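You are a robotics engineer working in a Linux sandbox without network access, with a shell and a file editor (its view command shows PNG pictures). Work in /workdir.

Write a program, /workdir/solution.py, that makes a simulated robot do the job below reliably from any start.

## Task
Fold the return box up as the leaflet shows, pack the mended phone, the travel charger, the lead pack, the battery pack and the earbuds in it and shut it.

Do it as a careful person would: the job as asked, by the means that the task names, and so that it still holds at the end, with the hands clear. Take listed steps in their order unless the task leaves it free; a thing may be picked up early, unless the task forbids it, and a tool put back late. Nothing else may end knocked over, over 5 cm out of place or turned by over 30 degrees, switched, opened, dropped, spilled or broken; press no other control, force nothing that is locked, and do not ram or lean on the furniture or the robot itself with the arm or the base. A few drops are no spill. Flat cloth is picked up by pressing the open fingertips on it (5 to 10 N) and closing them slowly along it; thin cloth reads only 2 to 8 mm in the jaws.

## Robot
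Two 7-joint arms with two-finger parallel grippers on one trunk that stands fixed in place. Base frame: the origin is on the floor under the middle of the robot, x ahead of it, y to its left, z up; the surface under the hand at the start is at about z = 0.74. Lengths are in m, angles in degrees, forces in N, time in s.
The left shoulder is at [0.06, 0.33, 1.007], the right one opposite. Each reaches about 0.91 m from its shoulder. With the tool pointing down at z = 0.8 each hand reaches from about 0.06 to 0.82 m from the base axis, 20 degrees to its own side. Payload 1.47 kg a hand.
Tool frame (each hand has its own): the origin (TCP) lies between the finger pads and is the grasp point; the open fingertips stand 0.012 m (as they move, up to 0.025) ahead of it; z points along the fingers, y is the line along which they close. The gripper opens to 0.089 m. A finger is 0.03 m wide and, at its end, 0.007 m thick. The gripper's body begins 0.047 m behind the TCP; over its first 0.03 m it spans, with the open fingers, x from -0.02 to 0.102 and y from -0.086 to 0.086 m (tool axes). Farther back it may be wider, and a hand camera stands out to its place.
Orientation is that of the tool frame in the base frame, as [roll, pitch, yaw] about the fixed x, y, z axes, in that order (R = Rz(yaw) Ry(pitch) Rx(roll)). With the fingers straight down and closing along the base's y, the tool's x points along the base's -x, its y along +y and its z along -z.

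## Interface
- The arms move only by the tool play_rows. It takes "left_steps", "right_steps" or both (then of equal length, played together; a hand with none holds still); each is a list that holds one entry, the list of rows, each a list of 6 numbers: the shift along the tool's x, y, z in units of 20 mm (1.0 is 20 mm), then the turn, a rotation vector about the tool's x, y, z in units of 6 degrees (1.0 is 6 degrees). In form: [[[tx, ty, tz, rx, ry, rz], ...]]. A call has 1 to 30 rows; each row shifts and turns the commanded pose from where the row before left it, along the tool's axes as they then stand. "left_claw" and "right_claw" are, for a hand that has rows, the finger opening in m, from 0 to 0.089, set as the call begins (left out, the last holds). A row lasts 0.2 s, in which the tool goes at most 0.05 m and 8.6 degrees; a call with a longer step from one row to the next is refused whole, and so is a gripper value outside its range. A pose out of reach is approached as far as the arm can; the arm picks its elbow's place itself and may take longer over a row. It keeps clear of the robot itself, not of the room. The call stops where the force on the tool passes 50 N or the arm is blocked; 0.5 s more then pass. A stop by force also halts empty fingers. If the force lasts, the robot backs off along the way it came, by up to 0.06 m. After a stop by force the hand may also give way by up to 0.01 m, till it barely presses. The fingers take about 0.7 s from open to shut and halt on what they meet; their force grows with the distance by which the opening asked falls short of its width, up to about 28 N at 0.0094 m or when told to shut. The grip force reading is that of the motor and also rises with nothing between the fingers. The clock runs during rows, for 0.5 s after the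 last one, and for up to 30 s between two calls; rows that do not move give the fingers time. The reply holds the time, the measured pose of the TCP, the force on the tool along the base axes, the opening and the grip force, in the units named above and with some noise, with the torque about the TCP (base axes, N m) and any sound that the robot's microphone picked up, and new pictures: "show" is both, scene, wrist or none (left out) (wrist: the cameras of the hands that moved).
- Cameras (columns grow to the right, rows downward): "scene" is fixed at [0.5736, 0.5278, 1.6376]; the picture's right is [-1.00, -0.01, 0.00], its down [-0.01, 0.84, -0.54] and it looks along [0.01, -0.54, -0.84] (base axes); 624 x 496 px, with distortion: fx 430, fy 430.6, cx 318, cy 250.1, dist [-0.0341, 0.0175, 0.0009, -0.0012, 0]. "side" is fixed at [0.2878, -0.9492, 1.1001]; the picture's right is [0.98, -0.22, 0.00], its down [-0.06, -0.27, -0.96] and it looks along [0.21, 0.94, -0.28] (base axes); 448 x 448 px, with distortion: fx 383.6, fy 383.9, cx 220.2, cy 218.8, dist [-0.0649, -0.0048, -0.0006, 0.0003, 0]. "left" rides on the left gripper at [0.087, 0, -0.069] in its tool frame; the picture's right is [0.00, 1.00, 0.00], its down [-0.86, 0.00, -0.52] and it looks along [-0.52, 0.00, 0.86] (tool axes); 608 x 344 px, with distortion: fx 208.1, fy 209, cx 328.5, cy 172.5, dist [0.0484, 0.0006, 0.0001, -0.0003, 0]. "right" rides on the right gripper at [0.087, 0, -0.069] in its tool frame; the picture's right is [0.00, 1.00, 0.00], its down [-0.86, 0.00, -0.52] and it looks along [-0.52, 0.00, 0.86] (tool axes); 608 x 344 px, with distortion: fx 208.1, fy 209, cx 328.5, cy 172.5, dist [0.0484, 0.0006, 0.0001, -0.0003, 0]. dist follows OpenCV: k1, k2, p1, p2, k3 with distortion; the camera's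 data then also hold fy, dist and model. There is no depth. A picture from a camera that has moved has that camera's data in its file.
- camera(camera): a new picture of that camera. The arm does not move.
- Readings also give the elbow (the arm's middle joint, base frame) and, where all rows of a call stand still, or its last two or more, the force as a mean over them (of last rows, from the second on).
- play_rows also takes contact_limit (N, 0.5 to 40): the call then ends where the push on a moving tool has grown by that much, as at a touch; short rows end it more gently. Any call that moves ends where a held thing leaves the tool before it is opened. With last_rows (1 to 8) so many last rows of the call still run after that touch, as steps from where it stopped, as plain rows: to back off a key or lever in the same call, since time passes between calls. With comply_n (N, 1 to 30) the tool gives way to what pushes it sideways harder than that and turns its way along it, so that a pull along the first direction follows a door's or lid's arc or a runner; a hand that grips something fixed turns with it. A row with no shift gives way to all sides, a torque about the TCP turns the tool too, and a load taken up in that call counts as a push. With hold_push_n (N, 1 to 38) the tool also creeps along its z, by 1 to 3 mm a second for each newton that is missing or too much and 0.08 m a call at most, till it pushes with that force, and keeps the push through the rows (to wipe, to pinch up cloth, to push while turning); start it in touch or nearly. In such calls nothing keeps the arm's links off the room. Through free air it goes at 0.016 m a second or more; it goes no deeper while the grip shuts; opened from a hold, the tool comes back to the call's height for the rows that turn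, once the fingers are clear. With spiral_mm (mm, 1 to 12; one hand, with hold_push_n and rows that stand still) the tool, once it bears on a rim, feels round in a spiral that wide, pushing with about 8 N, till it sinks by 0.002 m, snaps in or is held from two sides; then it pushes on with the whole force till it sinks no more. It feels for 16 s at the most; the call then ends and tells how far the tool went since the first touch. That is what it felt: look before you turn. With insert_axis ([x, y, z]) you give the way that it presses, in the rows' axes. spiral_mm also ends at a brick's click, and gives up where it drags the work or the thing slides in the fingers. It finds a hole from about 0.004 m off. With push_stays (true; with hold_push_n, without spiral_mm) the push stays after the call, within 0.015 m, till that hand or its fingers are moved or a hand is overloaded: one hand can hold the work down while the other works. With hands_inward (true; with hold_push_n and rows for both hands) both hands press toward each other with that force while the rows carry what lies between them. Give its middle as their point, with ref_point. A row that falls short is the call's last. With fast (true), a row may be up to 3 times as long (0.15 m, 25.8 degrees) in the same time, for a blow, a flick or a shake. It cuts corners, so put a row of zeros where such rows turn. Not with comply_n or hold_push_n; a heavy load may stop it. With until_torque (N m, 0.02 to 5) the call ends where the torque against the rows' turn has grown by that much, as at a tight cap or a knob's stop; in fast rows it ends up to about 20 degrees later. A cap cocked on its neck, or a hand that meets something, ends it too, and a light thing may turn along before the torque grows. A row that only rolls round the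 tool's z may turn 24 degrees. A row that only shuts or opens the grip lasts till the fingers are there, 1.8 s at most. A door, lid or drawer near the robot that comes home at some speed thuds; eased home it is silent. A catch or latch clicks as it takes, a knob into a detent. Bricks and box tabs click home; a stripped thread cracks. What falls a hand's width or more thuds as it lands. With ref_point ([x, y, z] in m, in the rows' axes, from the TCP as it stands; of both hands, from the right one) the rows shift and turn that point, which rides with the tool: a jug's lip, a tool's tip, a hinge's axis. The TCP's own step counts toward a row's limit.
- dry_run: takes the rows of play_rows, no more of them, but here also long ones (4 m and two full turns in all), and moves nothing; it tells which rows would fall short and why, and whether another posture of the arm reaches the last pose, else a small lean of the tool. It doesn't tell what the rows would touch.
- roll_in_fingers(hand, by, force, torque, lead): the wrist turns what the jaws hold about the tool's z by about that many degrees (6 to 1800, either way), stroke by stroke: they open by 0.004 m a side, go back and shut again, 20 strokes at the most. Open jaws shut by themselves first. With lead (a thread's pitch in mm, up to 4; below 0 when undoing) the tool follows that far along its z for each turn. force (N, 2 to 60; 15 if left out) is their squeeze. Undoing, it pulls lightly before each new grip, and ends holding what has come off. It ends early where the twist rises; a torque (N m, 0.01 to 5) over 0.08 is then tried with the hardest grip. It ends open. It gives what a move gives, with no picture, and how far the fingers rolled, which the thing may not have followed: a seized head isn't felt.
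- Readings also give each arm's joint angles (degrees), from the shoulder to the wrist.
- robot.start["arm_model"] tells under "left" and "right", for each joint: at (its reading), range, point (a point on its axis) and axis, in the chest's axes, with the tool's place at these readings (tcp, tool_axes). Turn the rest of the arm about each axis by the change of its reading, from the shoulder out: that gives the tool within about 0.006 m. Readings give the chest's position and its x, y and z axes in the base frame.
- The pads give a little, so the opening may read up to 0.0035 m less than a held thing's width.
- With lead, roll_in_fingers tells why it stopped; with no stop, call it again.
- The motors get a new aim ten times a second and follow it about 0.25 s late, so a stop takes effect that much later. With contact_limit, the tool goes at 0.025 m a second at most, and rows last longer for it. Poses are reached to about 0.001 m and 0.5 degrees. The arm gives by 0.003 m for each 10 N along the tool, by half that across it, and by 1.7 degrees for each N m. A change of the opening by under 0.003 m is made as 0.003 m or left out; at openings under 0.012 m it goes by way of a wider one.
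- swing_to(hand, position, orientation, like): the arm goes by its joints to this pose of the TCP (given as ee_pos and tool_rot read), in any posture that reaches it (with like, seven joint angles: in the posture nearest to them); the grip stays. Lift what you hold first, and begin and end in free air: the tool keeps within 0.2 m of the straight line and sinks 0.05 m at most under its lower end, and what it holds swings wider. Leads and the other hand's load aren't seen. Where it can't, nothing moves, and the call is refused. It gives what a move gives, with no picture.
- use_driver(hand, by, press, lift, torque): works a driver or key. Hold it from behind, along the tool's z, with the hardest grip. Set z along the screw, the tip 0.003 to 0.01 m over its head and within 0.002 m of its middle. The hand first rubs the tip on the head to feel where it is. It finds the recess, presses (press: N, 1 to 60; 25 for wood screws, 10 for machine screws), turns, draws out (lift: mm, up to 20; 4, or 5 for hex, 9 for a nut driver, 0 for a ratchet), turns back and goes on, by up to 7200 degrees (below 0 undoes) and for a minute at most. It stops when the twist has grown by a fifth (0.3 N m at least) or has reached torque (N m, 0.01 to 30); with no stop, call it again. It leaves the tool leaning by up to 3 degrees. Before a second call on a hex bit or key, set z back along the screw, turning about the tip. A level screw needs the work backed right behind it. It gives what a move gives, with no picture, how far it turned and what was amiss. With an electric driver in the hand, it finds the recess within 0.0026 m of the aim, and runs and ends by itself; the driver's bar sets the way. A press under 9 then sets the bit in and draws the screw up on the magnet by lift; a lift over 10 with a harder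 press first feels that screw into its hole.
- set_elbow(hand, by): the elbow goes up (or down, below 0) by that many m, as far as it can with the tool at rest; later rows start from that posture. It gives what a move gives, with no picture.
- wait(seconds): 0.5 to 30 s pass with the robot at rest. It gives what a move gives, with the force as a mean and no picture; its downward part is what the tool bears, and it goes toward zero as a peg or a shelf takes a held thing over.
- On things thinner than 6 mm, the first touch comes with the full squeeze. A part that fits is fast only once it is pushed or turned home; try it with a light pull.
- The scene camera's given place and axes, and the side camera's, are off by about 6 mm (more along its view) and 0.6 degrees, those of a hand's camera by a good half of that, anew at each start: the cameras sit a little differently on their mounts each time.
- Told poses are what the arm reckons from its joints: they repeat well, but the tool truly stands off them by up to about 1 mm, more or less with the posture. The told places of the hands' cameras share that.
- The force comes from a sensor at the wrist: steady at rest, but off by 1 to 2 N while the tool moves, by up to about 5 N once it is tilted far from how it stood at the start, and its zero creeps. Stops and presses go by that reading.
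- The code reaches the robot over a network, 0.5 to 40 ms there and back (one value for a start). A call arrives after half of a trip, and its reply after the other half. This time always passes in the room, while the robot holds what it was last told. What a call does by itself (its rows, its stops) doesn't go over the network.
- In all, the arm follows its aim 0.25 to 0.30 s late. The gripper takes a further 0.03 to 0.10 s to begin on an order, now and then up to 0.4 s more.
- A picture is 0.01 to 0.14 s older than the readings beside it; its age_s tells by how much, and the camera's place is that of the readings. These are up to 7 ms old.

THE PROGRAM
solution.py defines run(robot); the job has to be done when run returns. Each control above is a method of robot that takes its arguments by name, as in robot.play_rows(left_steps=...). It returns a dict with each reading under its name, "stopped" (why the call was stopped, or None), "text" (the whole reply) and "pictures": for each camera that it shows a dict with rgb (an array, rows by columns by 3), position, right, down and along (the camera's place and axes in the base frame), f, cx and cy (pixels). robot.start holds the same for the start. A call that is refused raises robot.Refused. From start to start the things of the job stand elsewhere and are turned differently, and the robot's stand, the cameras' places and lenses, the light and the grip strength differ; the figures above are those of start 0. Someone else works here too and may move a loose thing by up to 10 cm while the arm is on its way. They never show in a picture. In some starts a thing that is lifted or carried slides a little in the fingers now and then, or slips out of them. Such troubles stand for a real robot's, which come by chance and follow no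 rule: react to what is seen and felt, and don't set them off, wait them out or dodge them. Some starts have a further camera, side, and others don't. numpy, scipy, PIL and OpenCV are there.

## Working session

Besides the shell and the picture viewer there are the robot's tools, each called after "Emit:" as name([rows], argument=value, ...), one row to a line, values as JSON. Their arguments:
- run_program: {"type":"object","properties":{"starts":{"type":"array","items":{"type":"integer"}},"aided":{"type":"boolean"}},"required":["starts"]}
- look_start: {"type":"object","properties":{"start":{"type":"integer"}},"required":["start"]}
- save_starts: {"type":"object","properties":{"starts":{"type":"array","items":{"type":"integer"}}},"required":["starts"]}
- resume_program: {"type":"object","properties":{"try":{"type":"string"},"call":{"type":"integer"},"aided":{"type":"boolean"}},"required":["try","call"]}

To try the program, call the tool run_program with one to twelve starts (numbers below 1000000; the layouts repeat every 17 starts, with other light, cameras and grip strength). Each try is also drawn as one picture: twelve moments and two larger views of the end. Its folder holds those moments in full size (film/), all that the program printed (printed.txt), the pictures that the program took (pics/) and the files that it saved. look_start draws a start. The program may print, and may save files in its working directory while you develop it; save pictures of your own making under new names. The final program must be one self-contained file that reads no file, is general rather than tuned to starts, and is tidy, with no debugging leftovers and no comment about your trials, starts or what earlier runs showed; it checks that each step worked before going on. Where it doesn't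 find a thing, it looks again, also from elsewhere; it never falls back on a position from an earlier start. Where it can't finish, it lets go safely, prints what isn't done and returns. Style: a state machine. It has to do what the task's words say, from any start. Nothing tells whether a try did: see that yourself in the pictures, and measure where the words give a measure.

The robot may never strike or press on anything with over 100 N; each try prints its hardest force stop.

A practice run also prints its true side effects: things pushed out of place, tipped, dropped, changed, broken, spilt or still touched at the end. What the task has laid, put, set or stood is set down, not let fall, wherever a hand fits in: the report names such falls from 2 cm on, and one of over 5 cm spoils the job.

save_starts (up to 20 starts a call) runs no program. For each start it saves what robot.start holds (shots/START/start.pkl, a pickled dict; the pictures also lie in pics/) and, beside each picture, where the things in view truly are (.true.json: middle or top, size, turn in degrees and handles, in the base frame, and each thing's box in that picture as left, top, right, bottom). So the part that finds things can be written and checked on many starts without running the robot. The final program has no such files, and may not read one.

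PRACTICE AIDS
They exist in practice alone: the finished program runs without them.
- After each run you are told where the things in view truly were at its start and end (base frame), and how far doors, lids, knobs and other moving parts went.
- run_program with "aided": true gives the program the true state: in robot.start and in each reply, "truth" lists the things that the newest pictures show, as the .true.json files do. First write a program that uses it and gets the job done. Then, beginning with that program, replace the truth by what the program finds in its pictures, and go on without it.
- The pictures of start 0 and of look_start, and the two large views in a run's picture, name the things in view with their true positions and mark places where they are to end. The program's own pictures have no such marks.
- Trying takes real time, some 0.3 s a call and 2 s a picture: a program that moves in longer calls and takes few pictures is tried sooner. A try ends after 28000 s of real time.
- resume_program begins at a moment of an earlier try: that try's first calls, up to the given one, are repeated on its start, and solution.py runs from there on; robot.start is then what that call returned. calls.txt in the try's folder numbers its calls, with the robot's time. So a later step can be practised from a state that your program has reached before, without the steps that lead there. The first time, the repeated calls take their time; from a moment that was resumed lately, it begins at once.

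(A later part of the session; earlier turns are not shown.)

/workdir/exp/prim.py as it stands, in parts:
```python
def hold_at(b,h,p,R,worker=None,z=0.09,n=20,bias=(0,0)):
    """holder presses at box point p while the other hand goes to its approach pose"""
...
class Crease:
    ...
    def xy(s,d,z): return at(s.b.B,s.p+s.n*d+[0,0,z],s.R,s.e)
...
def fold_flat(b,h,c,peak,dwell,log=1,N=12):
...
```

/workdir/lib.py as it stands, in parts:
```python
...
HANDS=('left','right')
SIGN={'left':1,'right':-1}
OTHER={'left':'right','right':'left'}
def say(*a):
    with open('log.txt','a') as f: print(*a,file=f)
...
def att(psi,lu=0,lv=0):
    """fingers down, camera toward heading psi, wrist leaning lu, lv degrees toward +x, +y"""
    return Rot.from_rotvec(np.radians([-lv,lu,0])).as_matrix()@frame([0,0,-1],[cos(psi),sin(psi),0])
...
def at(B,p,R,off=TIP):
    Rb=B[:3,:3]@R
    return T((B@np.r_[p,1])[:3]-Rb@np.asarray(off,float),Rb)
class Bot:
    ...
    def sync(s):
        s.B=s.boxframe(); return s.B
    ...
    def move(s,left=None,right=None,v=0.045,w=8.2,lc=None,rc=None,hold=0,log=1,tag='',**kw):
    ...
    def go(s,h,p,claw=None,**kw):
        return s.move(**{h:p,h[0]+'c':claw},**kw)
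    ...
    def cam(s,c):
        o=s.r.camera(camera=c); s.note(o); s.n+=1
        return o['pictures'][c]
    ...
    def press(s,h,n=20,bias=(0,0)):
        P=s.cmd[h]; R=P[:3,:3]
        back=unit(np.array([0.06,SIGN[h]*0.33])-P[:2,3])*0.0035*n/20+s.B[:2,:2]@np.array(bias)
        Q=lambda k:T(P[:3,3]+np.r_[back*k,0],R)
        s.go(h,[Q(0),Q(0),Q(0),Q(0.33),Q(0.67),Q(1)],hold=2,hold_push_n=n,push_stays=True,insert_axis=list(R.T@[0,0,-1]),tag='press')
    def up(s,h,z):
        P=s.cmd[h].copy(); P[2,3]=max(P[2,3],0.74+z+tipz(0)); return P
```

```bash
cd /workdir && ls && cat lib.py && cat exp/prim.py && cat exp/e10.py && cat mk.sh
```

```text
__pycache__
exp
lib.py
lib_old.py
mk.sh
mont.py
pics
plan.py
runs
shots
solution.py
start0
tools.py
v
import numpy as np, cv2, json, pickle
from scipy.spatial.transform import Rotation as Rot
np.set_printoptions(precision=4, suppress=True, linewidth=200)
HANDS=('left','right')
SIGN={'left':1,'right':-1}
OTHER={'left':'right','right':'left'}
def say(*a):
    with open('log.txt','a') as f: print(*a,file=f)
def cos(a): return np.cos(np.radians(a))
def sin(a): return np.sin(np.radians(a))
def unit(v):
    v=np.asarray(v,float); return v/np.linalg.norm(v)
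def T(p,R=None):
    M=np.eye(4); M[:3,3]=p
    if R is not None: M[:3,:3]=R
    return M
def rot(axis,deg): return Rot.from_rotvec(unit(axis)*np.radians(deg)).as_matrix()
def frame(z,x):
    z=unit(z); x=unit(np.asarray(x,float)-z*np.dot(x,z)); return np.c_[x,np.cross(z,x),z]
DOWN=frame([0,0,-1],[-1,0,0])
def att(psi,lu=0,lv=0):
    """fingers down, camera toward heading psi, wrist leaning lu, lv degrees toward +x, +y"""
    return Rot.from_rotvec(np.radians([-lv,lu,0])).as_matrix()@frame([0,0,-1],[cos(psi),sin(psi),0])
def unatt(R,h):
    up=-R[:,2]; s=np.hypot(up[0],up[1]); k=np.degrees(np.arctan2(s,up[2]))/max(s,1e-9)
    lu,lv=up[0]*k,up[1]*k
    x=Rot.from_rotvec(np.radians([-lv,lu,0])).as_matrix().T@R[:,0]
    lo=-215 if h=='left' else -145
    return np.array([(np.degrees(np.arctan2(x[1],x[0]))-lo)%360+lo,lu,lv])
def between(A,B,h,k):
    a,b=unatt(A[:3,:3],h),unatt(B[:3,:3],h)
    return [T(A[:3,3]+(B[:3,3]-A[:3,3])*s,att(*(a+(b-a)*s))) for s in np.arange(1,k+1)/k]
def dist(A,B):
    return np.linalg.norm(A[:3,3]-B[:3,3]), np.degrees(Rot.from_matrix(A[:3,:3].T@B[:3,:3]).magnitude())
def row(A,B):
    D=np.linalg.inv(A)@B
    return [float(x) for x in np.r_[D[:3,3]/0.02, np.degrees(Rot.from_matrix(D[:3,:3]).as_rotvec())/6]]
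def tipz(w): return 0.120098-0.15+np.sqrt(0.055**2-(w/2-0.009)**2)
TIP=np.array([0,0,tipz(0)])
def at(B,p,R,off=TIP):
    Rb=B[:3,:3]@R
    return T((B@np.r_[p,1])[:3]-Rb@np.asarray(off,float),Rb)
class Bot:
    def __init__(s,robot):
        s.r=robot; s.last=robot.start; s.truth={}; s.n=0; s.fresh=set()
        s.note(robot.start)
        s.cmd={h:s.pose(h) for h in HANDS}
        s.B=s.B0=s.boxframe() if 'return box' in s.truth else np.eye(4)
    def sync(s):
        s.B=s.boxframe(); return s.B
    def state(s):
        if 'return box' not in s.truth: return ''
        ab=lambda k:''.join(w[0] for w in k.split()).upper()
        D=np.linalg.inv(s.B)@s.boxframe(); b=s.truth['return box']
        return '| '+' '.join(f"{ab(k)}{v:.0f}" for k,v in s.angles().items() if abs(v)>0.5 and 'return box '+k in s.fresh)+f" box({D[0,3]*1000:.0f},{D[1,3]*1000:.0f},{np.degrees(np.arctan2(D[1,0],D[0,0])):.0f},t{b['tilt']})"
    def note(s,o):
        s.last={**s.last,**o}
        tr=o.get('truth')
        if tr:
            if isinstance(tr,dict): tr=tr.get('things',tr)
            s.fresh={t['name'] for t in tr}
            for t in tr: s.truth[t['name']]=t
    def pose(s,h):
        return T(s.last[h+'_ee_pos'],Rot.from_euler('xyz',s.last[h+'_tool_rot'],degrees=True).as_matrix())
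    def force(s,h): return np.array(s.last[h+'_force'])
    def move(s,left=None,right=None,v=0.045,w=8.2,lc=None,rc=None,hold=0,log=1,tag='',**kw):
        way={h:(p if isinstance(p,list) else [p]) for h,p in (('left',left),('right',right)) if p is not None}
        for h,c in (('left',lc),('right',rc)):
            if c is not None and h not in way: way[h]=[s.cmd[h]]
        n=max(len(p) for p in way.values())
        for h in way: way[h]=[s.cmd[h]]+way[h]+[way[h][-1]]*(n-len(way[h]))
        path={h:[s.cmd[h]] for h in way}
        for i in range(n):
            k=1
            for h in way:
                A,B=way[h][i],way[h][i+1]
                d=dist(A,B)[0]; a=np.linalg.norm(unatt(A[:3,:3],h)-unatt(B[:3,:3],h))
                k=max(k,int(np.ceil(d/v-1e-6)),int(np.ceil(a/w-1e-6)))
            while True:
                seg={h:between(way[h][i],way[h][i+1],h,k) for h in way}
                if all(dist(p,q)[1]<8.55 for h in way for p,q in zip([way[h][i]]+seg[h],seg[h])): break
                k+=1
            for h in way: path[h]+=seg[h]
        for h in way: path[h]+=[path[h][-1]]*hold
        N=len(path[h])-1
        show=kw.pop('show',None)
        for a in range(0,N,30):
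            b=min(N,a+30); args=dict(kw)
            for h in way: args[h+'_steps']=[[row(path[h][i],path[h][i+1]) for i in range(a,b)]]
            if lc is not None: args['left_claw']=lc
            if rc is not None: args['right_claw']=rc
            if show and b==N: args['show']=show
            o=s.r.play_rows(**args); s.note(o); s.n+=1
            for h in way: s.cmd[h]=path[h][b]
            if 'out of reach' in o['text']:
                s.log(way,o,tag); raise RuntimeError('reach')
            if o['stopped'] or 'hold_push_n' in kw or 'comply_n' in kw:
                for h in HANDS: s.cmd[h]=s.pose(h)
            if o['stopped']:
                if 'contact_limit' not in kw and 'held thing' not in o['text']: s.log(way,o,tag); raise RuntimeError('stop')
                break
        if log: s.log(HANDS if log==2 else way,o,tag)
        return o
    def go(s,h,p,claw=None,**kw):
        return s.move(**{h:p,h[0]+'c':claw},**kw)
    def wait(s,t,tag='wait'):
        while t>0:
            o=s.r.wait(seconds=min(t,30)); s.note(o); s.n+=1; t-=30
            if tag: s.log(HANDS,o,tag)
    def log(s,hs,o,tag=''):
        msg=f"#{s.n} {o['clock']:.0f}s {tag}"
        for h in hs:
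            d,a=dist(s.cmd[h],s.pose(h))
            p=(np.linalg.inv(s.B)@s.pose(h)@[0,0,tipz(s.last[h+'_width']),1])[:3]*1000; F=s.B[:3,:3].T@s.force(h)
            msg+=f" {h[0].upper()}({p[0]:.0f},{p[1]:.0f},{p[2]:.1f}) F({F[0]:.0f},{F[1]:.0f},{F[2]:.0f})"+(f" w{s.last[h+'_width']*1000:.1f}" if s.last[h+'_width']>0.001 else '')
        extra=[l for l in o['text'].split('\n') if not l.startswith(('clock','left_','right_','chest','left joints allow','right joints allow'))]
        say(msg,*[e[:130] for e in extra],s.state())
    def cam(s,c):
        o=s.r.camera(camera=c); s.note(o); s.n+=1
        return o['pictures'][c]
    def boxframe(s):
        b=s.truth['return box']; c=np.array(b['centre']); c[2]=0.74
        return T(c,rot([0,0,1],(b['yaw']+180)%180-90))
    def angles(s):
        return {n[11:]:t['now'] for n,t in s.truth.items() if 'now' in t}
    def press(s,h,n=20,bias=(0,0)):
        P=s.cmd[h]; R=P[:3,:3]
        back=unit(np.array([0.06,SIGN[h]*0.33])-P[:2,3])*0.0035*n/20+s.B[:2,:2]@np.array(bias)
        Q=lambda k:T(P[:3,3]+np.r_[back*k,0],R)
        s.go(h,[Q(0),Q(0),Q(0),Q(0.33),Q(0.67),Q(1)],hold=2,hold_push_n=n,push_stays=True,insert_axis=list(R.T@[0,0,-1]),tag='press')
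    def up(s,h,z):
        P=s.cmd[h].copy(); P[2,3]=max(P[2,3],0.74+z+tipz(0)); return P

def hold_at(b,h,p,R,worker=None,z=0.09,n=20,bias=(0,0)):
    """holder presses at box point p while the other hand goes to its approach pose"""
    o=OTHER[h]; B=b.B
    way={h:[b.up(h,z),at(B,[p[0],p[1],z],R),at(B,[p[0],p[1],0.025],R),at(B,[p[0],p[1],0.011],R),at(B,[p[0],p[1],0.005],R)]}
    if worker is not None:
        W=worker.copy(); W[2,3]=max(W[2,3],0.74+z+tipz(0))
        way[o]=[b.up(o,z),W,worker]
    b.move(**way,lc=0,rc=0,log=0)
    b.press(h,n,bias)
    b.sync()
class Crease:
    def __init__(s,b,p,psi_out,L,lean=0,flip=False):
        s.b=b; s.p=np.array([p[0],p[1],0]); s.n=np.array([cos(psi_out),sin(psi_out),0]); s.L=L
        s.R=att(psi_out+(0 if flip else 180),*(lean*s.n[:2])); s.e=np.array([-0.0147 if flip else 0.0147,0,tipz(0)])
    def xy(s,d,z): return at(s.b.B,s.p+s.n*d+[0,0,z],s.R,s.e)
    def arc(s,a,r):
        z0=np.interp(a,[0,60,180],[0.0,0.0,0.0028])
        return s.xy(r*cos(a),z0+r*sin(a))
def fold_flat(b,h,c,peak,dwell,log=1,N=12):
    L=c.L
    for attempt in range(3):
        off,F0=engage(b,h,lambda d,z:c.xy(L+d,z),-b.B[:3,:3]@c.n,N,floor=attempt==0)
        def P(a,r=None):
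            k=np.interp(a,[0,60,100],[1,1,0])
            return shifted(c.arc(a,L-(1-k)*0.009 if r is None else r),off*k)
        b.go(h,[P(a) for a in (3,8,15,24,34,45)],tag='45',log=log)
        b.go(h,[P(a) for a in (56,68,80)],tag='80',hold=2,log=log)
        if np.linalg.norm(b.force(h)-F0)>1.2: break
        b.go(h,[c.xy(0.01,L+0.012),c.xy(L+0.008,L+0.012)],log=0); N+=2
    else: raise RuntimeError('no lift')
    b.go(h,[P(a) for a in np.r_[np.linspace(90,peak-14,int((peak-104)/14)+2),peak-7,peak]],hold=1,tag='peak',log=log)
    if dwell: b.wait(dwell)
    b.go(h,[P(a) for a in np.linspace(peak,120,int((peak-120)/20)+2)[1:]]+[P(105),P(85,L-0.004),P(72,L+0.003),P(72,L+0.02)],tag='rest',log=log)
def ear_pose(b,sg,tau,s,e,R):
    a=np.array([0,sg*cos(s),sin(s)]); m=np.array([0,-sg*sin(s),cos(s)]); U=np.array([tau,0,0.])
    d=U*cos(e)+m*sin(e); o=U*sin(e)-m*cos(e)
    H=np.array([tau*0.058,sg*0.1115,0.0014])
    pts=np.array([[x,y*t,-z] for x in(-0.015,0.015) for y in(-1,1) for t,z in((0.007,0),(0.011,0.035))])@R.T
    return at(b.B,H+a*0.009+d*0.036+o*(0.0014-(pts@o).min()),R)
def fold_ear(b,h,tau,s,R,peak=142,dwell=4):
    sg=SIGN[h]; P=lambda e:ear_pose(b,sg,tau,s,e,R)
    S=P(-55); S2=S.copy(); S2[2,3]=0.74+0.075+tipz(0)
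    b.go(h,[b.up(h,0.075),S2,shifted(S,[0,0,0.012]),S],log=0)
    b.go(h,[P(e) for e in np.linspace(-35,peak,12)],hold=int(dwell*5),tag='ear')
    E=P(peak-45); E2=E.copy(); E2[2,3]=0.74+0.075+tipz(0)
    b.go(h,[P(peak-15),P(peak-30),E,E2],tag='ear rest')
def side_and_ears(b,h):
    sg=SIGN[h]; o=OTHER[h]
    c=Crease(b,[-0.015,sg*0.1115],sg*90,0.0472)
    hold_at(b,o,[0.02,-sg*0.062],att(0,0,-sg*12),c.xy(0.053,0.03),n=28,bias=(0,sg*0.002))
    fold_flat(b,h,c,160,6)
    for tau in (-1,1):
        b.sync(); fold_ear(b,h,tau,89,att(-sg*90,0,-sg*4) if tau<0 else att(-sg*135,0,-sg*4))
def shifted(P,d): return T(P[:3,3]+d,P[:3,:3])
def engage(b,h,P,inward,N,floor=True,tag=''):
    """P(d,z): pose d outside the edge. Returns the offset (base) that gives a straight preload N"""
    b.go(h,[P(0.006,0.012),P(0.006,0.003)],hold=2,log=0); F0=b.force(h)
    off=np.zeros(3)
    if floor:
        for z in (-0.0005,-0.0015,-0.0025):
            b.go(h,P(0.006,z),hold=2,log=0); f=(b.force(h)-F0)[2]
            if f>0.8: break
        off[2]=z+max(0,f-1.2)/3300
    else: off[2]=0.0015
    off+=inward*N/1700
    b.go(h,[shifted(P(0.001,0),[0,0,off[2]]),shifted(P(0,0),off)],hold=2,tag=tag+'e0')
    for k in range(3):
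        F=b.force(h)-F0
        err=(F+inward*N)*[1,1,0]
        if np.linalg.norm(err)<2 and F[2]<3: break
        off+=err/2200; off[2]+=max(0,F[2]-1.5)/4000
        b.go(h,shifted(P(0,0),off),hold=2,tag=tag+'e%d'%(k+1))
    say('off',b.B[:3,:3].T@off*1000)
    return off,F0
def front_wall(b):
    h='left'; V=0.0625
    R=att(90,0,0)
    ys=np.sign(R[0,1])
    def far(u,z,w=0.0,R=R,th=0.007): return at(b.B,[u,V,z],R,[0,ys*(w/2+th),tipz(w)])
    E=-0.1625; H=-0.0615; L=H-E
    hold_at(b,'right',[0.02,-0.05],att(0,0,-14),far(-0.169,0.03),n=30,bias=(-0.002,0))
    U=b.B[:3,0]
    off,F0=engage(b,h,lambda d,z:far(E-d,z),U,8)
    arc=lambda a,r:shifted(far(H-r*cos(a),r*sin(a)),off)
    for aa in ((2,5,8,12),(16,20),(23,26)):
        b.go(h,[arc(a,L-np.interp(a,[0,5,12,20,26],[0,0.001,0.004,0.008,0.012])) for a in aa],tag=f's{aa[-1]}')
    b.go(h,[arc(18,L),far(E-0.008,0.02)],tag='release')
    b.sync()
    off,F0=engage(b,h,lambda d,z:far(E+0.001-d,z),U,6,floor=False)
    for aa in ((3,7,12),(17,22),(28,35,42),(50,60,70),(80,90,100)):
        b.go(h,[shifted(far(H-r*cos(a),r*sin(a)),off*np.interp(a,[0,30,70],[1,1,0])) for a in aa for r in [L-np.interp(a,[0,12,22,42,60,100],[0.001,0.006,0.012,0.02,0.024,0.021])]],tag=f'a{aa[-1]}')
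    if abs(b.angles()['front wall'])<45: return
    top=lambda a,r,w:far(H+0.001-r*cos(a),0.0484+r*sin(a),w)
    b.go(h,[top(125,0.038,0)],tag='t125')
    b.go(h,[top(140,0.04,0)],tag='t140')
    W=0.058
    b.go(h,[top(140,0.04,W)],claw=W,hold=2,tag='open')
    b.go(h,[top(155,0.041,W),top(170,0.041,W),top(180,0.042,W)],tag='t180',show='wrist')
    def strad(near,far,z): w=far-near; return at(b.B,[near+w/2,V,z],R,[0,0,tipz(w)])
    for near,far,z in ((-0.083,-0.025,0.040),(-0.074,-0.026,0.036),(-0.066,-0.026,0.032),(-0.064,-0.028,0.025),(-0.0635,-0.034,0.019),(-0.063,-0.041,0.016),(-0.063,-0.048,0.015),(-0.0625,-0.054,0.015)):
        b.go(h,[strad(near,far,z)],claw=far-near,hold=2,tag=f'{near} {far}',show='wrist' if z==0.025 else None)
        if b.force(h)[2]>25: return
    b.go(h,b.cmd[h],claw=0.0,hold=3,tag='squeeze',show='wrist')
    b.go(h,b.cmd[h],claw=0.025,hold=3,tag='free')
    b.move(left=b.up('left',0.1),right=b.up('right',0.1),show='both',tag='done')
def run(robot):
    b=Bot(robot); h='left'; V=0.0625; R=att(90,0,0)
    def strad(near,far,z): w=far-near; return at(b.B,[near+w/2,V,z],R,[0,0,tipz(w)])
    for near,far,z in ((-0.065,-0.028,0.014),(-0.065,-0.028,0.006),(-0.066,-0.035,0.006),(-0.066,-0.042,0.006),(-0.065,-0.049,0.006),(-0.0635,-0.054,0.006)):
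        b.go(h,[strad(near,far,z)],claw=far-near,hold=2,tag=f'{near} {far}')
        if b.force(h)[2]>25: return
    b.go(h,b.cmd[h],claw=0.0,hold=3,tag='squeeze',show='wrist')
    b.go(h,strad(-0.0645,-0.056,0.006),hold=2,tag='down')
    b.go(h,b.cmd[h],claw=0.03,hold=3,tag='free')
    b.go(h,b.cmd[h],claw=0.06,hold=3,tag='free')
    b.move(left=b.up('left',0.1),right=b.up('right',0.1),show='both',tag='done')
#!/bin/bash
cd /workdir; cat lib.py "$@" > solution.py; python3 -m py_compile solution.py
```

```bash
cd /workdir && cat tools.py && cat mont.py && cat exp/e6.py && ls runs | tail -8 && ls runs/022_start11 runs/022_start11/film && cat runs/022_start11/log.txt
```

```text
import numpy as np, cv2, json, pickle, glob
from lib import *
def project(pic,P):
    P=np.asarray(P,float); d=P-np.array(pic['position'])
    z=d@np.array(pic['along']); x=d@np.array(pic['right'])/z; y=d@np.array(pic['down'])/z
    k1,k2,p1,p2,k3=pic['dist']; r2=x*x+y*y; f=1+r2*(k1+r2*(k2+r2*k3))
    u=pic['f']*(x*f+2*p1*x*y+p2*(r2+2*x*x))+pic['cx']; v=pic['fy']*(y*f+p1*(r2+2*y*y)+2*p2*x*y)+pic['cy']
    bad=(z<=0.01)|(r2>4)
    return np.stack([np.where(bad,-1e4,u),np.where(bad,-1e4,v)],-1)
def loadpic(png):
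    p=json.load(open(png[:-4]+'.json')); p['rgb']=cv2.imread(png)[...,::-1].copy(); return p
def truth(s):
    seen={}
    for f in glob.glob(f'shots/{s}/pics/*.true.json'):
        for t in json.load(open(f))['things']: seen[t['name']]=t
    return seen
def boxT(s):
    b=truth(s)['return box']; c=np.array(b['centre']); c[2]=0.74
    return T(c,rot([0,0,1],b['yaw']+90))
def rectify(pic,B,ur,vr,res,z=0.0):
    u,v=np.meshgrid(np.arange(ur[1],ur[0],-res),np.arange(vr[1],vr[0],-res),indexing='ij')
    P=np.stack([u,v,0*u+z,0*u+1],-1)@B.T
    m=project(pic,P[...,:3]).astype(np.float32)
    return cv2.remap(pic['rgb'],m[...,0],m[...,1],cv2.INTER_LINEAR)
import sys, cv2, numpy as np
def mont(files, out, cols=3, scale=1.0):
    ims=[cv2.imread(f) if isinstance(f,str) else f for f in files]
    ims=[cv2.resize(i,None,fx=scale,fy=scale,interpolation=cv2.INTER_CUBIC if scale>1 else cv2.INTER_AREA) for i in ims]
    h=max(i.shape[0] for i in ims); w=max(i.shape[1] for i in ims)
    rows=(len(ims)+cols-1)//cols
    M=np.zeros((rows*h,cols*w,3),np.uint8)
    for k,i in enumerate(ims):
        M[k//cols*h:k//cols*h+i.shape[0],k%cols*w:k%cols*w+i.shape[1]]=i
        lab=files[k] if isinstance(files[k],str) else str(k)
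        cv2.putText(M,lab[-26:],(k%cols*w+3,k//cols*h+12),0,0.4,(0,255,255),1)
    cv2.imwrite(out,M)
if __name__=='__main__':
    mont(sys.argv[4:],sys.argv[1],int(sys.argv[2]),float(sys.argv[3]))
def run(robot):
    b=Bot(robot)
    for h in HANDS:
        side_and_ears(b,h)
    b.cam('scene'); say('call',b.n)
    front_wall(b)
016_start11
017_start11
017_start13
018_start11
019_start11
020_start11
021_start11
022_start11
runs/022_start11:
calls.txt
film
film.png
log.txt
pics
printed.txt
solution.py

runs/022_start11/film:
00_134s.png
01_134s.png
02_142s.png
03_142s.png
04_142s.png
05_142s.png
06_150s.png
07_150s.png
08_150s.png
09_150s.png
10_150s.png
11_150s.png
#1 137s -0.065 -0.028 L(-46,62,14.7) F(2,-1,4) w36.3 | LFE90 RBE80 RS90 WT98 IW44 FW88 LS90 LBE83 box(0,0,0,t0)
#2 138s -0.065 -0.028 L(-46,62,6.4) F(2,0,6) w36.9 | LFE90 RBE80 RS90 WT98 IW55 FW89 LS90 LBE83 box(0,0,0,t0)
#3 139s -0.066 -0.035 L(-50,62,6.6) F(1,0,6) w31.3 | LFE90 RBE80 RS90 WT98 IW58 FW89 LS90 LBE83 box(0,0,0,t0)
#4 140s -0.066 -0.042 L(-51,62,5.9) F(7,0,4) w26.0 | LFE90 RBE80 RS90 WT97 IW61 FW89 LS90 LBE83 box(0,0,0,t0)
#5 141s -0.065 -0.049 L(-54,62,6.1) F(7,-2,1) w22.3 | LFE90 RBE80 RS90 WT87 IW76 FW89 LS90 LBE83 box(-1,0,0,t0)
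#6 142s -0.0635 -0.054 L(-56,62,6.4) F(6,-0,4) w17.7 | LFE90 RBE80 RS90 WT77 IW92 FW89 LS90 LBE83 box(-1,0,0,t0)
#7 144s squeeze L(-56,62,6.4) F(5,-0,4) w17.0 | LFE90 RBE80 RS90 WT76 IW94 FW89 LS90 LBE83 box(-1,0,0,t0)
#8 145s down L(-60,62,6.4) F(2,-0,4) w9.3 | LFE90 RBE80 RS90 WT72 IW109 FW90 LS90 LBE83 box(-2,1,0,t0)
#9 147s free L(-61,62,6.8) F(0,0,-0) w30.4 | LFE90 RBE80 RS90 WT78 IW100 FW90 LS90 LBE83 box(-2,1,0,t0)
#10 149s free L(-60,62,10.8) F(0,0,-0) w60.5 | LFE90 RBE80 RS90 WT79 IW100 FW90 LS90 LBE83 box(-2,1,0,t0)
#11 150s done L(-61,63,101.3) F(0,0,-0) w60.5 R(13,-50,82.7) F(-0,-1,0) | RBE80 RS90 WT79 IW100 FW90 LS90 LBE83 RFE90 box(-5,-0,0,t0)
```

View /workdir/runs/022_start11/film.png

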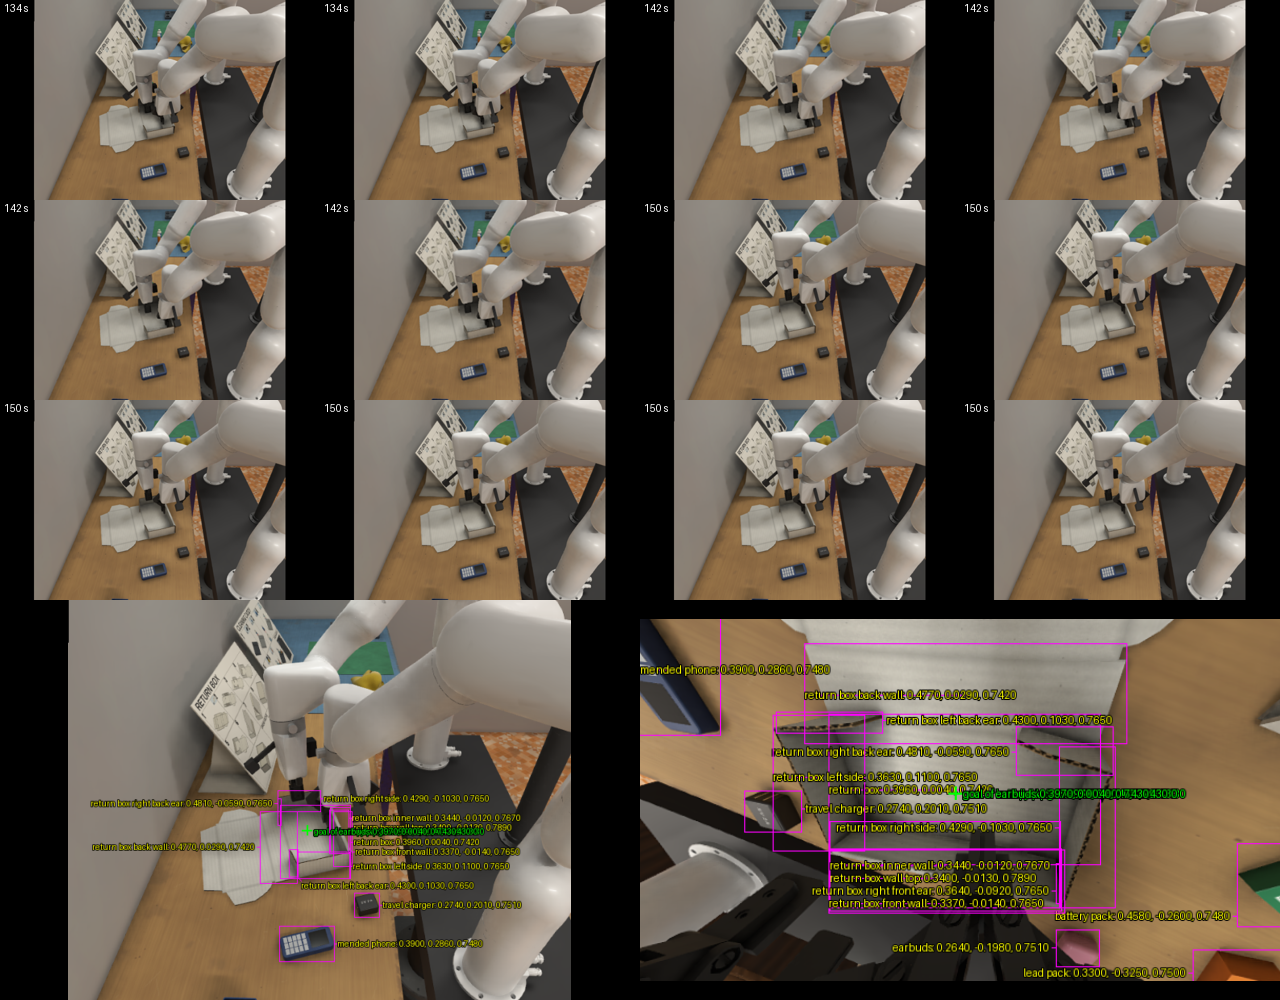

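```bash
cd /workdir && ls shots/11/pics runs/022_start11/pics && cat shots/11/pics/000_scene.true.json | python3 -c "
import json,sys
d=json.load(sys.stdin)
print({k:v for k,v in d.items() if k!='things'})
for t in d['things']: print(t)
" && cat runs/022_start11/printed.txt | head -50
```

```text
runs/022_start11/pics:
087_left.json
087_left.png
095_left.json
095_left.png
099_left.json
099_left.png
099_right.json
099_right.png
099_scene.json
099_scene.png

shots/11/pics:
000_left.json
000_left.png
000_left.true.json
000_right.json
000_right.png
000_right.true.json
000_scene.json
000_scene.png
000_scene.true.json
000_side.json
000_side.png
000_side.true.json
{'time_s': 0.0}
{'name': 'return box', 'centre': [0.382, 0.005, 0.741], 'size': [0.223, 0.123, 0.003], 'yaw': -69.0, 'tilt': 0, 'foot_top_z': [0.74, 0.743], 'box': [265, 251, 361, 346]}
{'name': 'mended phone', 'centre': [0.39, 0.286, 0.748], 'size': [0.044, 0.098, 0.016], 'yaw': 107.0, 'tilt': 0, 'foot_top_z': [0.74, 0.756], 'box': [262, 404, 330, 448]}
{'name': 'return box inside', 'top': [0.383, 0.006, 0.743], 'size': [0.196, 0.086], 'yaw': -69.0}
{'name': 'travel charger', 'centre': [0.274, 0.201, 0.751], 'size': [0.042, 0.036, 0.023], 'yaw': -164.0, 'tilt': 0, 'foot_top_z': [0.74, 0.763], 'box': [355, 363, 386, 393]}
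{'name': 'lead pack', 'centre': [0.33, -0.325, 0.75], 'size': [0.068, 0.038, 0.02], 'yaw': -154.0, 'tilt': 0, 'foot_top_z': [0.74, 0.76], 'box': [320, 183, 352, 204]}
{'name': 'battery pack', 'centre': [0.458, -0.26, 0.748], 'size': [0.058, 0.04, 0.017], 'yaw': -18.0, 'tilt': 0, 'foot_top_z': [0.74, 0.757], 'box': [267, 199, 297, 219]}
{'name': 'earbuds', 'centre': [0.264, -0.198, 0.751], 'size': [0.048, 0.038, 0.022], 'yaw': 10.0, 'tilt': 0, 'foot_top_z': [0.74, 0.762], 'box': [353, 217, 377, 234]}
{'name': 'return box left side', 'centre': [0.334, 0.132, 0.741], 'moves': 'turns', 'axis': [0.94, 0.35, 0.0], 'pivot': [0.343, 0.11, 0.741], 'now': 0.0, 'shut_open': [90.0, 0.0], 'box': [297, 328, 370, 367]}
{'name': 'return box left back ear', 'centre': [0.414, 0.162, 0.741], 'handles': [[0.436, 0.16, 0.741]], 'moves': 'turns', 'axis': [0.35, -0.94, 0.0], 'pivot': [0.389, 0.153, 0.741], 'now': 0.0, 'shut_open': [90.0, 0.0], 'box': [268, 347, 305, 372]}
{'name': 'return box right front ear', 'centre': [0.347, -0.152, 0.741], 'handles': [[0.324, -0.156, 0.741]], 'moves': 'turns', 'axis': [-0.35, 0.94, 0.0], 'pivot': [0.375, -0.142, 0.741], 'now': -0.0, 'shut_open': [90.0, 0.0], 'box': [313, 234, 344, 251]}
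{'name': 'return box leaflet', 'centre': [0.615, -0.365, 0.873], 'size': [0.42, 0.193, 0.265], 'yaw': -92.0, 'tilt': 0, 'foot_top_z': [0.74, 1.005], 'box': [151, 52, 273, 242]}
{'name': 'return box back wall', 'centre': [0.461, 0.035, 0.741], 'moves': 'turns', 'axis': [0.35, -0.94, 0.0], 'pivot': [0.439, 0.027, 0.741], 'now': -0.0, 'shut_open': [90.0, 0.0], 'box': [242, 264, 296, 354]}
{'name': 'return box right side', 'centre': [0.429, -0.121, 0.741], 'moves': 'turns', 'axis': [-0.94, -0.35, 0.0], 'pivot': [0.421, -0.099, 0.741], 'now': 0.0, 'shut_open': [90.0, 0.0], 'box': [261, 238, 319, 263]}
{'name': 'return box left front ear', 'centre': [0.252, 0.101, 0.741], 'handles': [[0.234, 0.084, 0.741]], 'moves': 'turns', 'axis': [-0.35, 0.94, 0.0], 'pivot': [0.28, 0.112, 0.741], 'now': -0.0, 'shut_open': [90.0, 0.0], 'box': [360, 321, 398, 347]}
{'name': 'return box front wall', 'centre': [0.302, -0.024, 0.741], 'moves': 'turns', 'axis': [-0.35, 0.94, 0.0], 'pivot': [0.324, -0.016, 0.741], 'now': -0.0, 'shut_open': [90.0, 0.0], 'box': [321, 245, 385, 328]}
{'name': 'return box left lid wing', 'centre': [0.495, 0.181, 0.741], 'handles': [[0.501, 0.197, 0.741]], 'moves': 'turns', 'axis': [0.94, 0.35, 0.0], 'pivot': [0.499, 0.164, 0.741], 'now': 0.0, 'shut_open': [90.0, 0.0], 'box': [209, 352, 266, 385]}
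```

```bash
cd /workdir && tail -15 runs/022_start11/calls.txt | cut -c1-220 && cat > exp/e11.py <<'EOF'
def run(robot):
    b=Bot(robot); b.cam('scene'); b.sync()
    h='left'; R=att(0,0,0)
    b.go(h,[at(b.B,[-0.058,0.0,0.09],R),at(b.B,[-0.058,0.0,0.062],R),at(b.B,[-0.058,0.0,0.055],R)],claw=0,tag='over')
    b.press(h,12)
    b.go(h,b.up(h,0.1),tag='up')
    for h in HANDS:
        sg=SIGN[h]; o=OTHER[h]
        c=Crease(b,[0.179,sg*0.1075],sg*90,0.038)
        hold_at(b,o,[0.175,-sg*0.058],att(0,0,-sg*12),c.xy(0.044,0.03),n=28,bias=(0,sg*0.002))
        b.cam('scene')
        fold_flat(b,h,c,160,6,N=10)
    say('call',b.n)
    c=Crease(b,[0.2214,0.01],0,0.039,flip=True)
    b.move(left=b.up('left',0.09),right=b.up('right',0.09),log=0)
    b.go('left',c.xy(0.045,0.09),log=0)
    hold_at(b,'right',[0.125,0.0],att(-90,-25,0),c.xy(0.045,0.03),n=30,bias=(0.002,0))
    b.cam('scene')
    fold_flat(b,'left',c,135,5,N=14)
    b.move(left=b.up('left',0.09),right=b.up('right',0.09),show='both')
EOF
./mk.sh exp/prim.py exp/e11.py
```

```text
62 131.2 s play_rows
63 132.4 s play_rows
64 134.3 s play_rows
65 135.4 s play_rows
66 136.6 s play_rows
67 137.7 s play_rows
68 138.9 s play_rows
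69 140.0 s play_rows
70 141.1 s play_rows
71 142.3 s play_rows
72 143.6 s play_rows
73 145.3 s play_rows
74 147.3 s play_rows
75 148.8 s play_rows
76 150.0 s play_rows
```

Emit:
resume_program(try="022_start11", call=76, aided=true)

```text
start 11: the program crashed; ended at 219 s after 36 calls; force stops 1, the hardest at 50 N; side effects: none; picture: runs/023_start11/film.png
truly, at the start (base frame, m): return box middle [0.382, 0.005, 0.741], turned -69.0 degrees; mended phone middle [0.39, 0.286, 0.748], turned 107.0 degrees; return box inside top [0.383, 0.006, 0.743], turned -69.0 degrees; travel charger middle [0.274, 0.201, 0.751], turned -164.0 degrees; lead pack middle [0.33, -0.325, 0.75], turned -154.0 degrees; battery pack middle [0.458, -0.26, 0.748], turned -18.0 degrees; earbuds middle [0.264, -0.198, 0.751], turned 10.0 degrees; return box left side middle [0.334, 0.132, 0.741], turned to 0.0 degrees (shut 90.0, open 0.0); return box left back ear middle [0.414, 0.162, 0.741], turned to 0.0 degrees (shut 90.0, open 0.0); return box right front ear middle [0.347, -0.152, 0.741], turned to -0.0 degrees (shut 90.0, open 0.0); return box leaflet middle [0.615, -0.365, 0.873], turned -92.0 degrees; return box back wall middle [0.461, 0.035, 0.741], turned to -0.0 degrees (shut 90.0, open 0.0); return box right side middle [0.429, -0.121, 0.741], turned to 0.0 degrees (shut 90.0, open 0.0); return box left front ear middle [0.252, 0.101, 0.741], turned to -0.0 degrees (shut 90.0, open 0.0); return box front wall middle [0.302, -0.024, 0.741], turned to -0.0 degrees (shut 90.0, open 0.0); return box left lid wing middle [0.495, 0.181, 0.741], turned to 0.0 degrees (shut 90.0, open 0.0)
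truly, at the end (base frame, m): return box middle [0.397, 0.003, 0.742], turned -73.0 degrees; mended phone middle [0.39, 0.286, 0.748], turned 107.0 degrees; return box inside top [0.399, 0.003, 0.743], turned -73.0 degrees; travel charger middle [0.274, 0.201, 0.751], turned -164.0 degrees; lead pack middle [0.33, -0.325, 0.75], turned -154.0 degrees; battery pack middle [0.458, -0.26, 0.748], turned -18.0 degrees; earbuds middle [0.264, -0.198, 0.751], turned 10.0 degrees; return box lid flap middle [0.627, 0.074, 0.742], turned to 0.2 degrees (shut 90.0, open 0.0); return box right lid wing middle [0.589, -0.049, 0.759], turned to 93.6 degrees (shut 90.0, open 0.0); return box lid middle [0.555, 0.052, 0.742], turned to 0.1 degrees (shut 90.0, open 0.0); return box left lid wing middle [0.526, 0.153, 0.759], turned to 94.3 degrees (shut 90.0, open 0.0); return box right back ear middle [0.482, -0.06, 0.765], turned to 80.3 degrees (shut 90.0, open 0.0); return box back wall middle [0.478, 0.028, 0.742], turned to -0.0 degrees (shut 90.0, open 0.0); return box right side middle [0.43, -0.104, 0.765], turned to 90.2 degrees (shut 90.0, open 0.0); return box left back ear middle [0.431, 0.102, 0.765], turned to 82.6 degrees (shut 90.0, open 0.0); return box right front ear middle [0.366, -0.093, 0.765], turned to 89.6 degrees (shut 90.0, open 0.0)
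truly, parts that move: return box left side turns from 90 (shut) to 0 (open) degrees: 0 at the start, 0 to 90.2 on the way, 90.2 at the end; return box left back ear turns from 90 (shut) to 0 (open) degrees: 0 at the start, 0 to 82.8 on the way, 82.6 at the end; return box right front ear turns from 90 (shut) to 0 (open) degrees: -0 at the start, -0 to 89.6 on the way, 89.6 at the end; return box back wall turns from 90 (shut) to 0 (open) degrees: -0 at the start, -0.1 to 0.2 on the way, -0 at the end; return box right side turns from 90 (shut) to 0 (open) degrees: 0 at the start, 0 to 90.3 on the way, 90.2 at the end; return box left front ear turns from 90 (shut) to 0 (open) degrees: -0 at the start, -0 to 89.6 on the way, 89.6 at the end; return box front wall turns from 90 (shut) to 0 (open) degrees: -0 at the start, -0 to 89.9 on the way, 89.4 at the end; return box left lid wing turns from 90 (shut) to 0 (open) degrees: 0 at the start, 0 to 159.9 on the way, 94.3 at the end
Traceback (most recent call last):
  File "solution.py", line 254, in run
    b.go('left',c.xy(0.045,0.09),log=0)
    ~~~~^^^^^^^^^^^^^^^^^^^^^^^^^^^^^^^
  File "solution.py", line 105, in go
    return s.move(**{h:p,h[0]+'c':claw},**kw)
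           ~~~~~~^^^^^^^^^^^^^^^^^^^^^^^^^^^^
  File "solution.py", line 100, in move
    if 'contact_limit' not in kw and 'held thing' not in o['text']: s.log(way,o,tag); raise RuntimeError('stop')
                                                                                      ^^^^^^^^^^^^^^^^^^^^^^^^^^
RuntimeError: stop
```

```bash
cd /workdir && cat runs/023_start11/log.txt | cut -c1-220; tail -8 runs/023_start11/calls.txt
```

```text
#2 153s over L(-58,0,54.2) F(0,0,-0) | WT79 RBE80 RS90 IW100 RFE90 FW90 LS90 LBE83 box(-0,0,0,t0)
#3 156s press L(-57,-1,50.1) F(2,1,11) heard: click, click | WT85 RBE80 RS90 IW94 RFE90 FW89 LS90 LBE83 box(-0,-1,0,t0)
#4 157s up L(-59,1,93.6) F(0,0,-0) | WT85 RBE80 RS90 IW94 RFE90 FW89 LS90 LBE83 box(-0,-1,0,t0)
#6 162s press R(178,-58,2.4) F(-4,-1,27) | RBE80 RS90 LS90 LBE83 box(2,-1,0,t0)
#10 166s e0 L(180,162,-0.2) F(-3,12,6) | RBE80 RS90 LS90 LBE83 box(-0,0,0,t0)
#11 168s e1 L(180,162,-0.1) F(2,10,2) | RBE80 RS90 LS90 LBE83 box(-0,0,0,t0)
off [-1.4095 -5.2437  0.8462]
#12 169s 45 L(178,143,26.9) F(0,-0,-0) | RBE80 RS90 LS90 LBE83 LLW5 box(-0,0,0,t0)
#13 171s 80 L(179,125,33.7) F(0,0,-1) | RBE80 RS90 LS90 LBE83 LLW5 box(-0,0,0,t0)
#16 176s e0 L(179,161,-0.1) F(-2,12,3) | RBE80 RS90 LS90 LBE83 LLW3 box(1,-0,0,t0)
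#17 177s e1 L(179,161,-0.1) F(-1,11,2) | RBE80 RS90 LS90 LBE83 LLW3 box(1,-0,0,t0)
off [-1.0291 -7.0178  1.9   ]
#18 179s 45 L(179,147,29.2) F(-2,8,4) | RBE80 RS90 LS90 LBE83 LLW53 box(1,-0,0,t0)
#19 180s 80 L(179,126,32.8) F(1,3,-1) | RBE80 RS90 LS90 LBE83 LLW86 box(1,-0,0,t0)
#20 183s peak L(180,95,12.8) F(2,1,2) | RBE80 RS90 LS90 LBE83 LLW160 box(1,-0,0,t0)
#21 189s wait L(180,95,12.6) F(1,0,2) R(176,-58,2.4) F(-4,-3,27) | RBE80 RS90 LS90 LBE83 LLW160 box(1,-0,0,t0)
#22 191s rest L(179,136,55.7) F(0,0,-1) | RBE80 RS90 LS90 LBE83 LLW94 box(1,-0,0,t0)
#24 198s press L(178,56,2.5) F(-3,5,26) | RBE80 RS90 LS90 LBE83 LLW94 box(1,-1,0,t0)
#28 201s e0 R(179,-161,-0.2) F(0,-6,2) | RBE80 RS90 LS90 LBE83 LLW94 box(0,-0,0,t0)
#29 202s e1 R(179,-161,-0.2) F(-1,-8,2) | RBE80 RS90 LS90 LBE83 LLW94 box(0,-0,0,t0)
off [ 0.433   7.4911 -0.4   ]
#30 204s 45 R(179,-150,27.5) F(-3,-9,3) | RBE80 RS90 LS90 LBE83 LLW94 RLW45 box(0,-0,0,t0)
#31 206s 80 R(179,-126,33.6) F(-1,-2,1) | RBE80 RS90 LS90 LBE83 LLW94 RLW86 box(0,-0,0,t0)
#32 208s peak R(179,-95,13.2) F(1,-2,2) | RBE80 RS90 LS90 LBE83 LLW94 RLW159 box(0,-0,0,t0)
#33 215s wait L(177,57,2.5) F(-3,5,28) R(179,-95,13.1) F(0,-1,2) | RBE80 RS90 LS90 LBE83 LLW94 RLW159 box(0,-0,0,t0)
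#34 216s rest R(179,-135,54.4) F(-1,-0,0) | RBE80 RS90 LS90 LBE83 LLW94 RLW94 box(0,-0,0,t0)
call 34
#36 219s  L(260,19,70.5) F(-1,1,-1) stops so far: 1, the hardest at 50 N stopped in row 3 (left hand): the force on the tool passed its limit at 50 N (the readings are from after the stop); the commanded | RBE80 RS90 RFE
105 202.4 s play_rows
106 204.2 s play_rows
107 205.7 s play_rows
108 208.1 s play_rows
109 214.6 s wait
110 216.5 s play_rows
111 217.6 s play_rows
112 219.0 s play_rows
```

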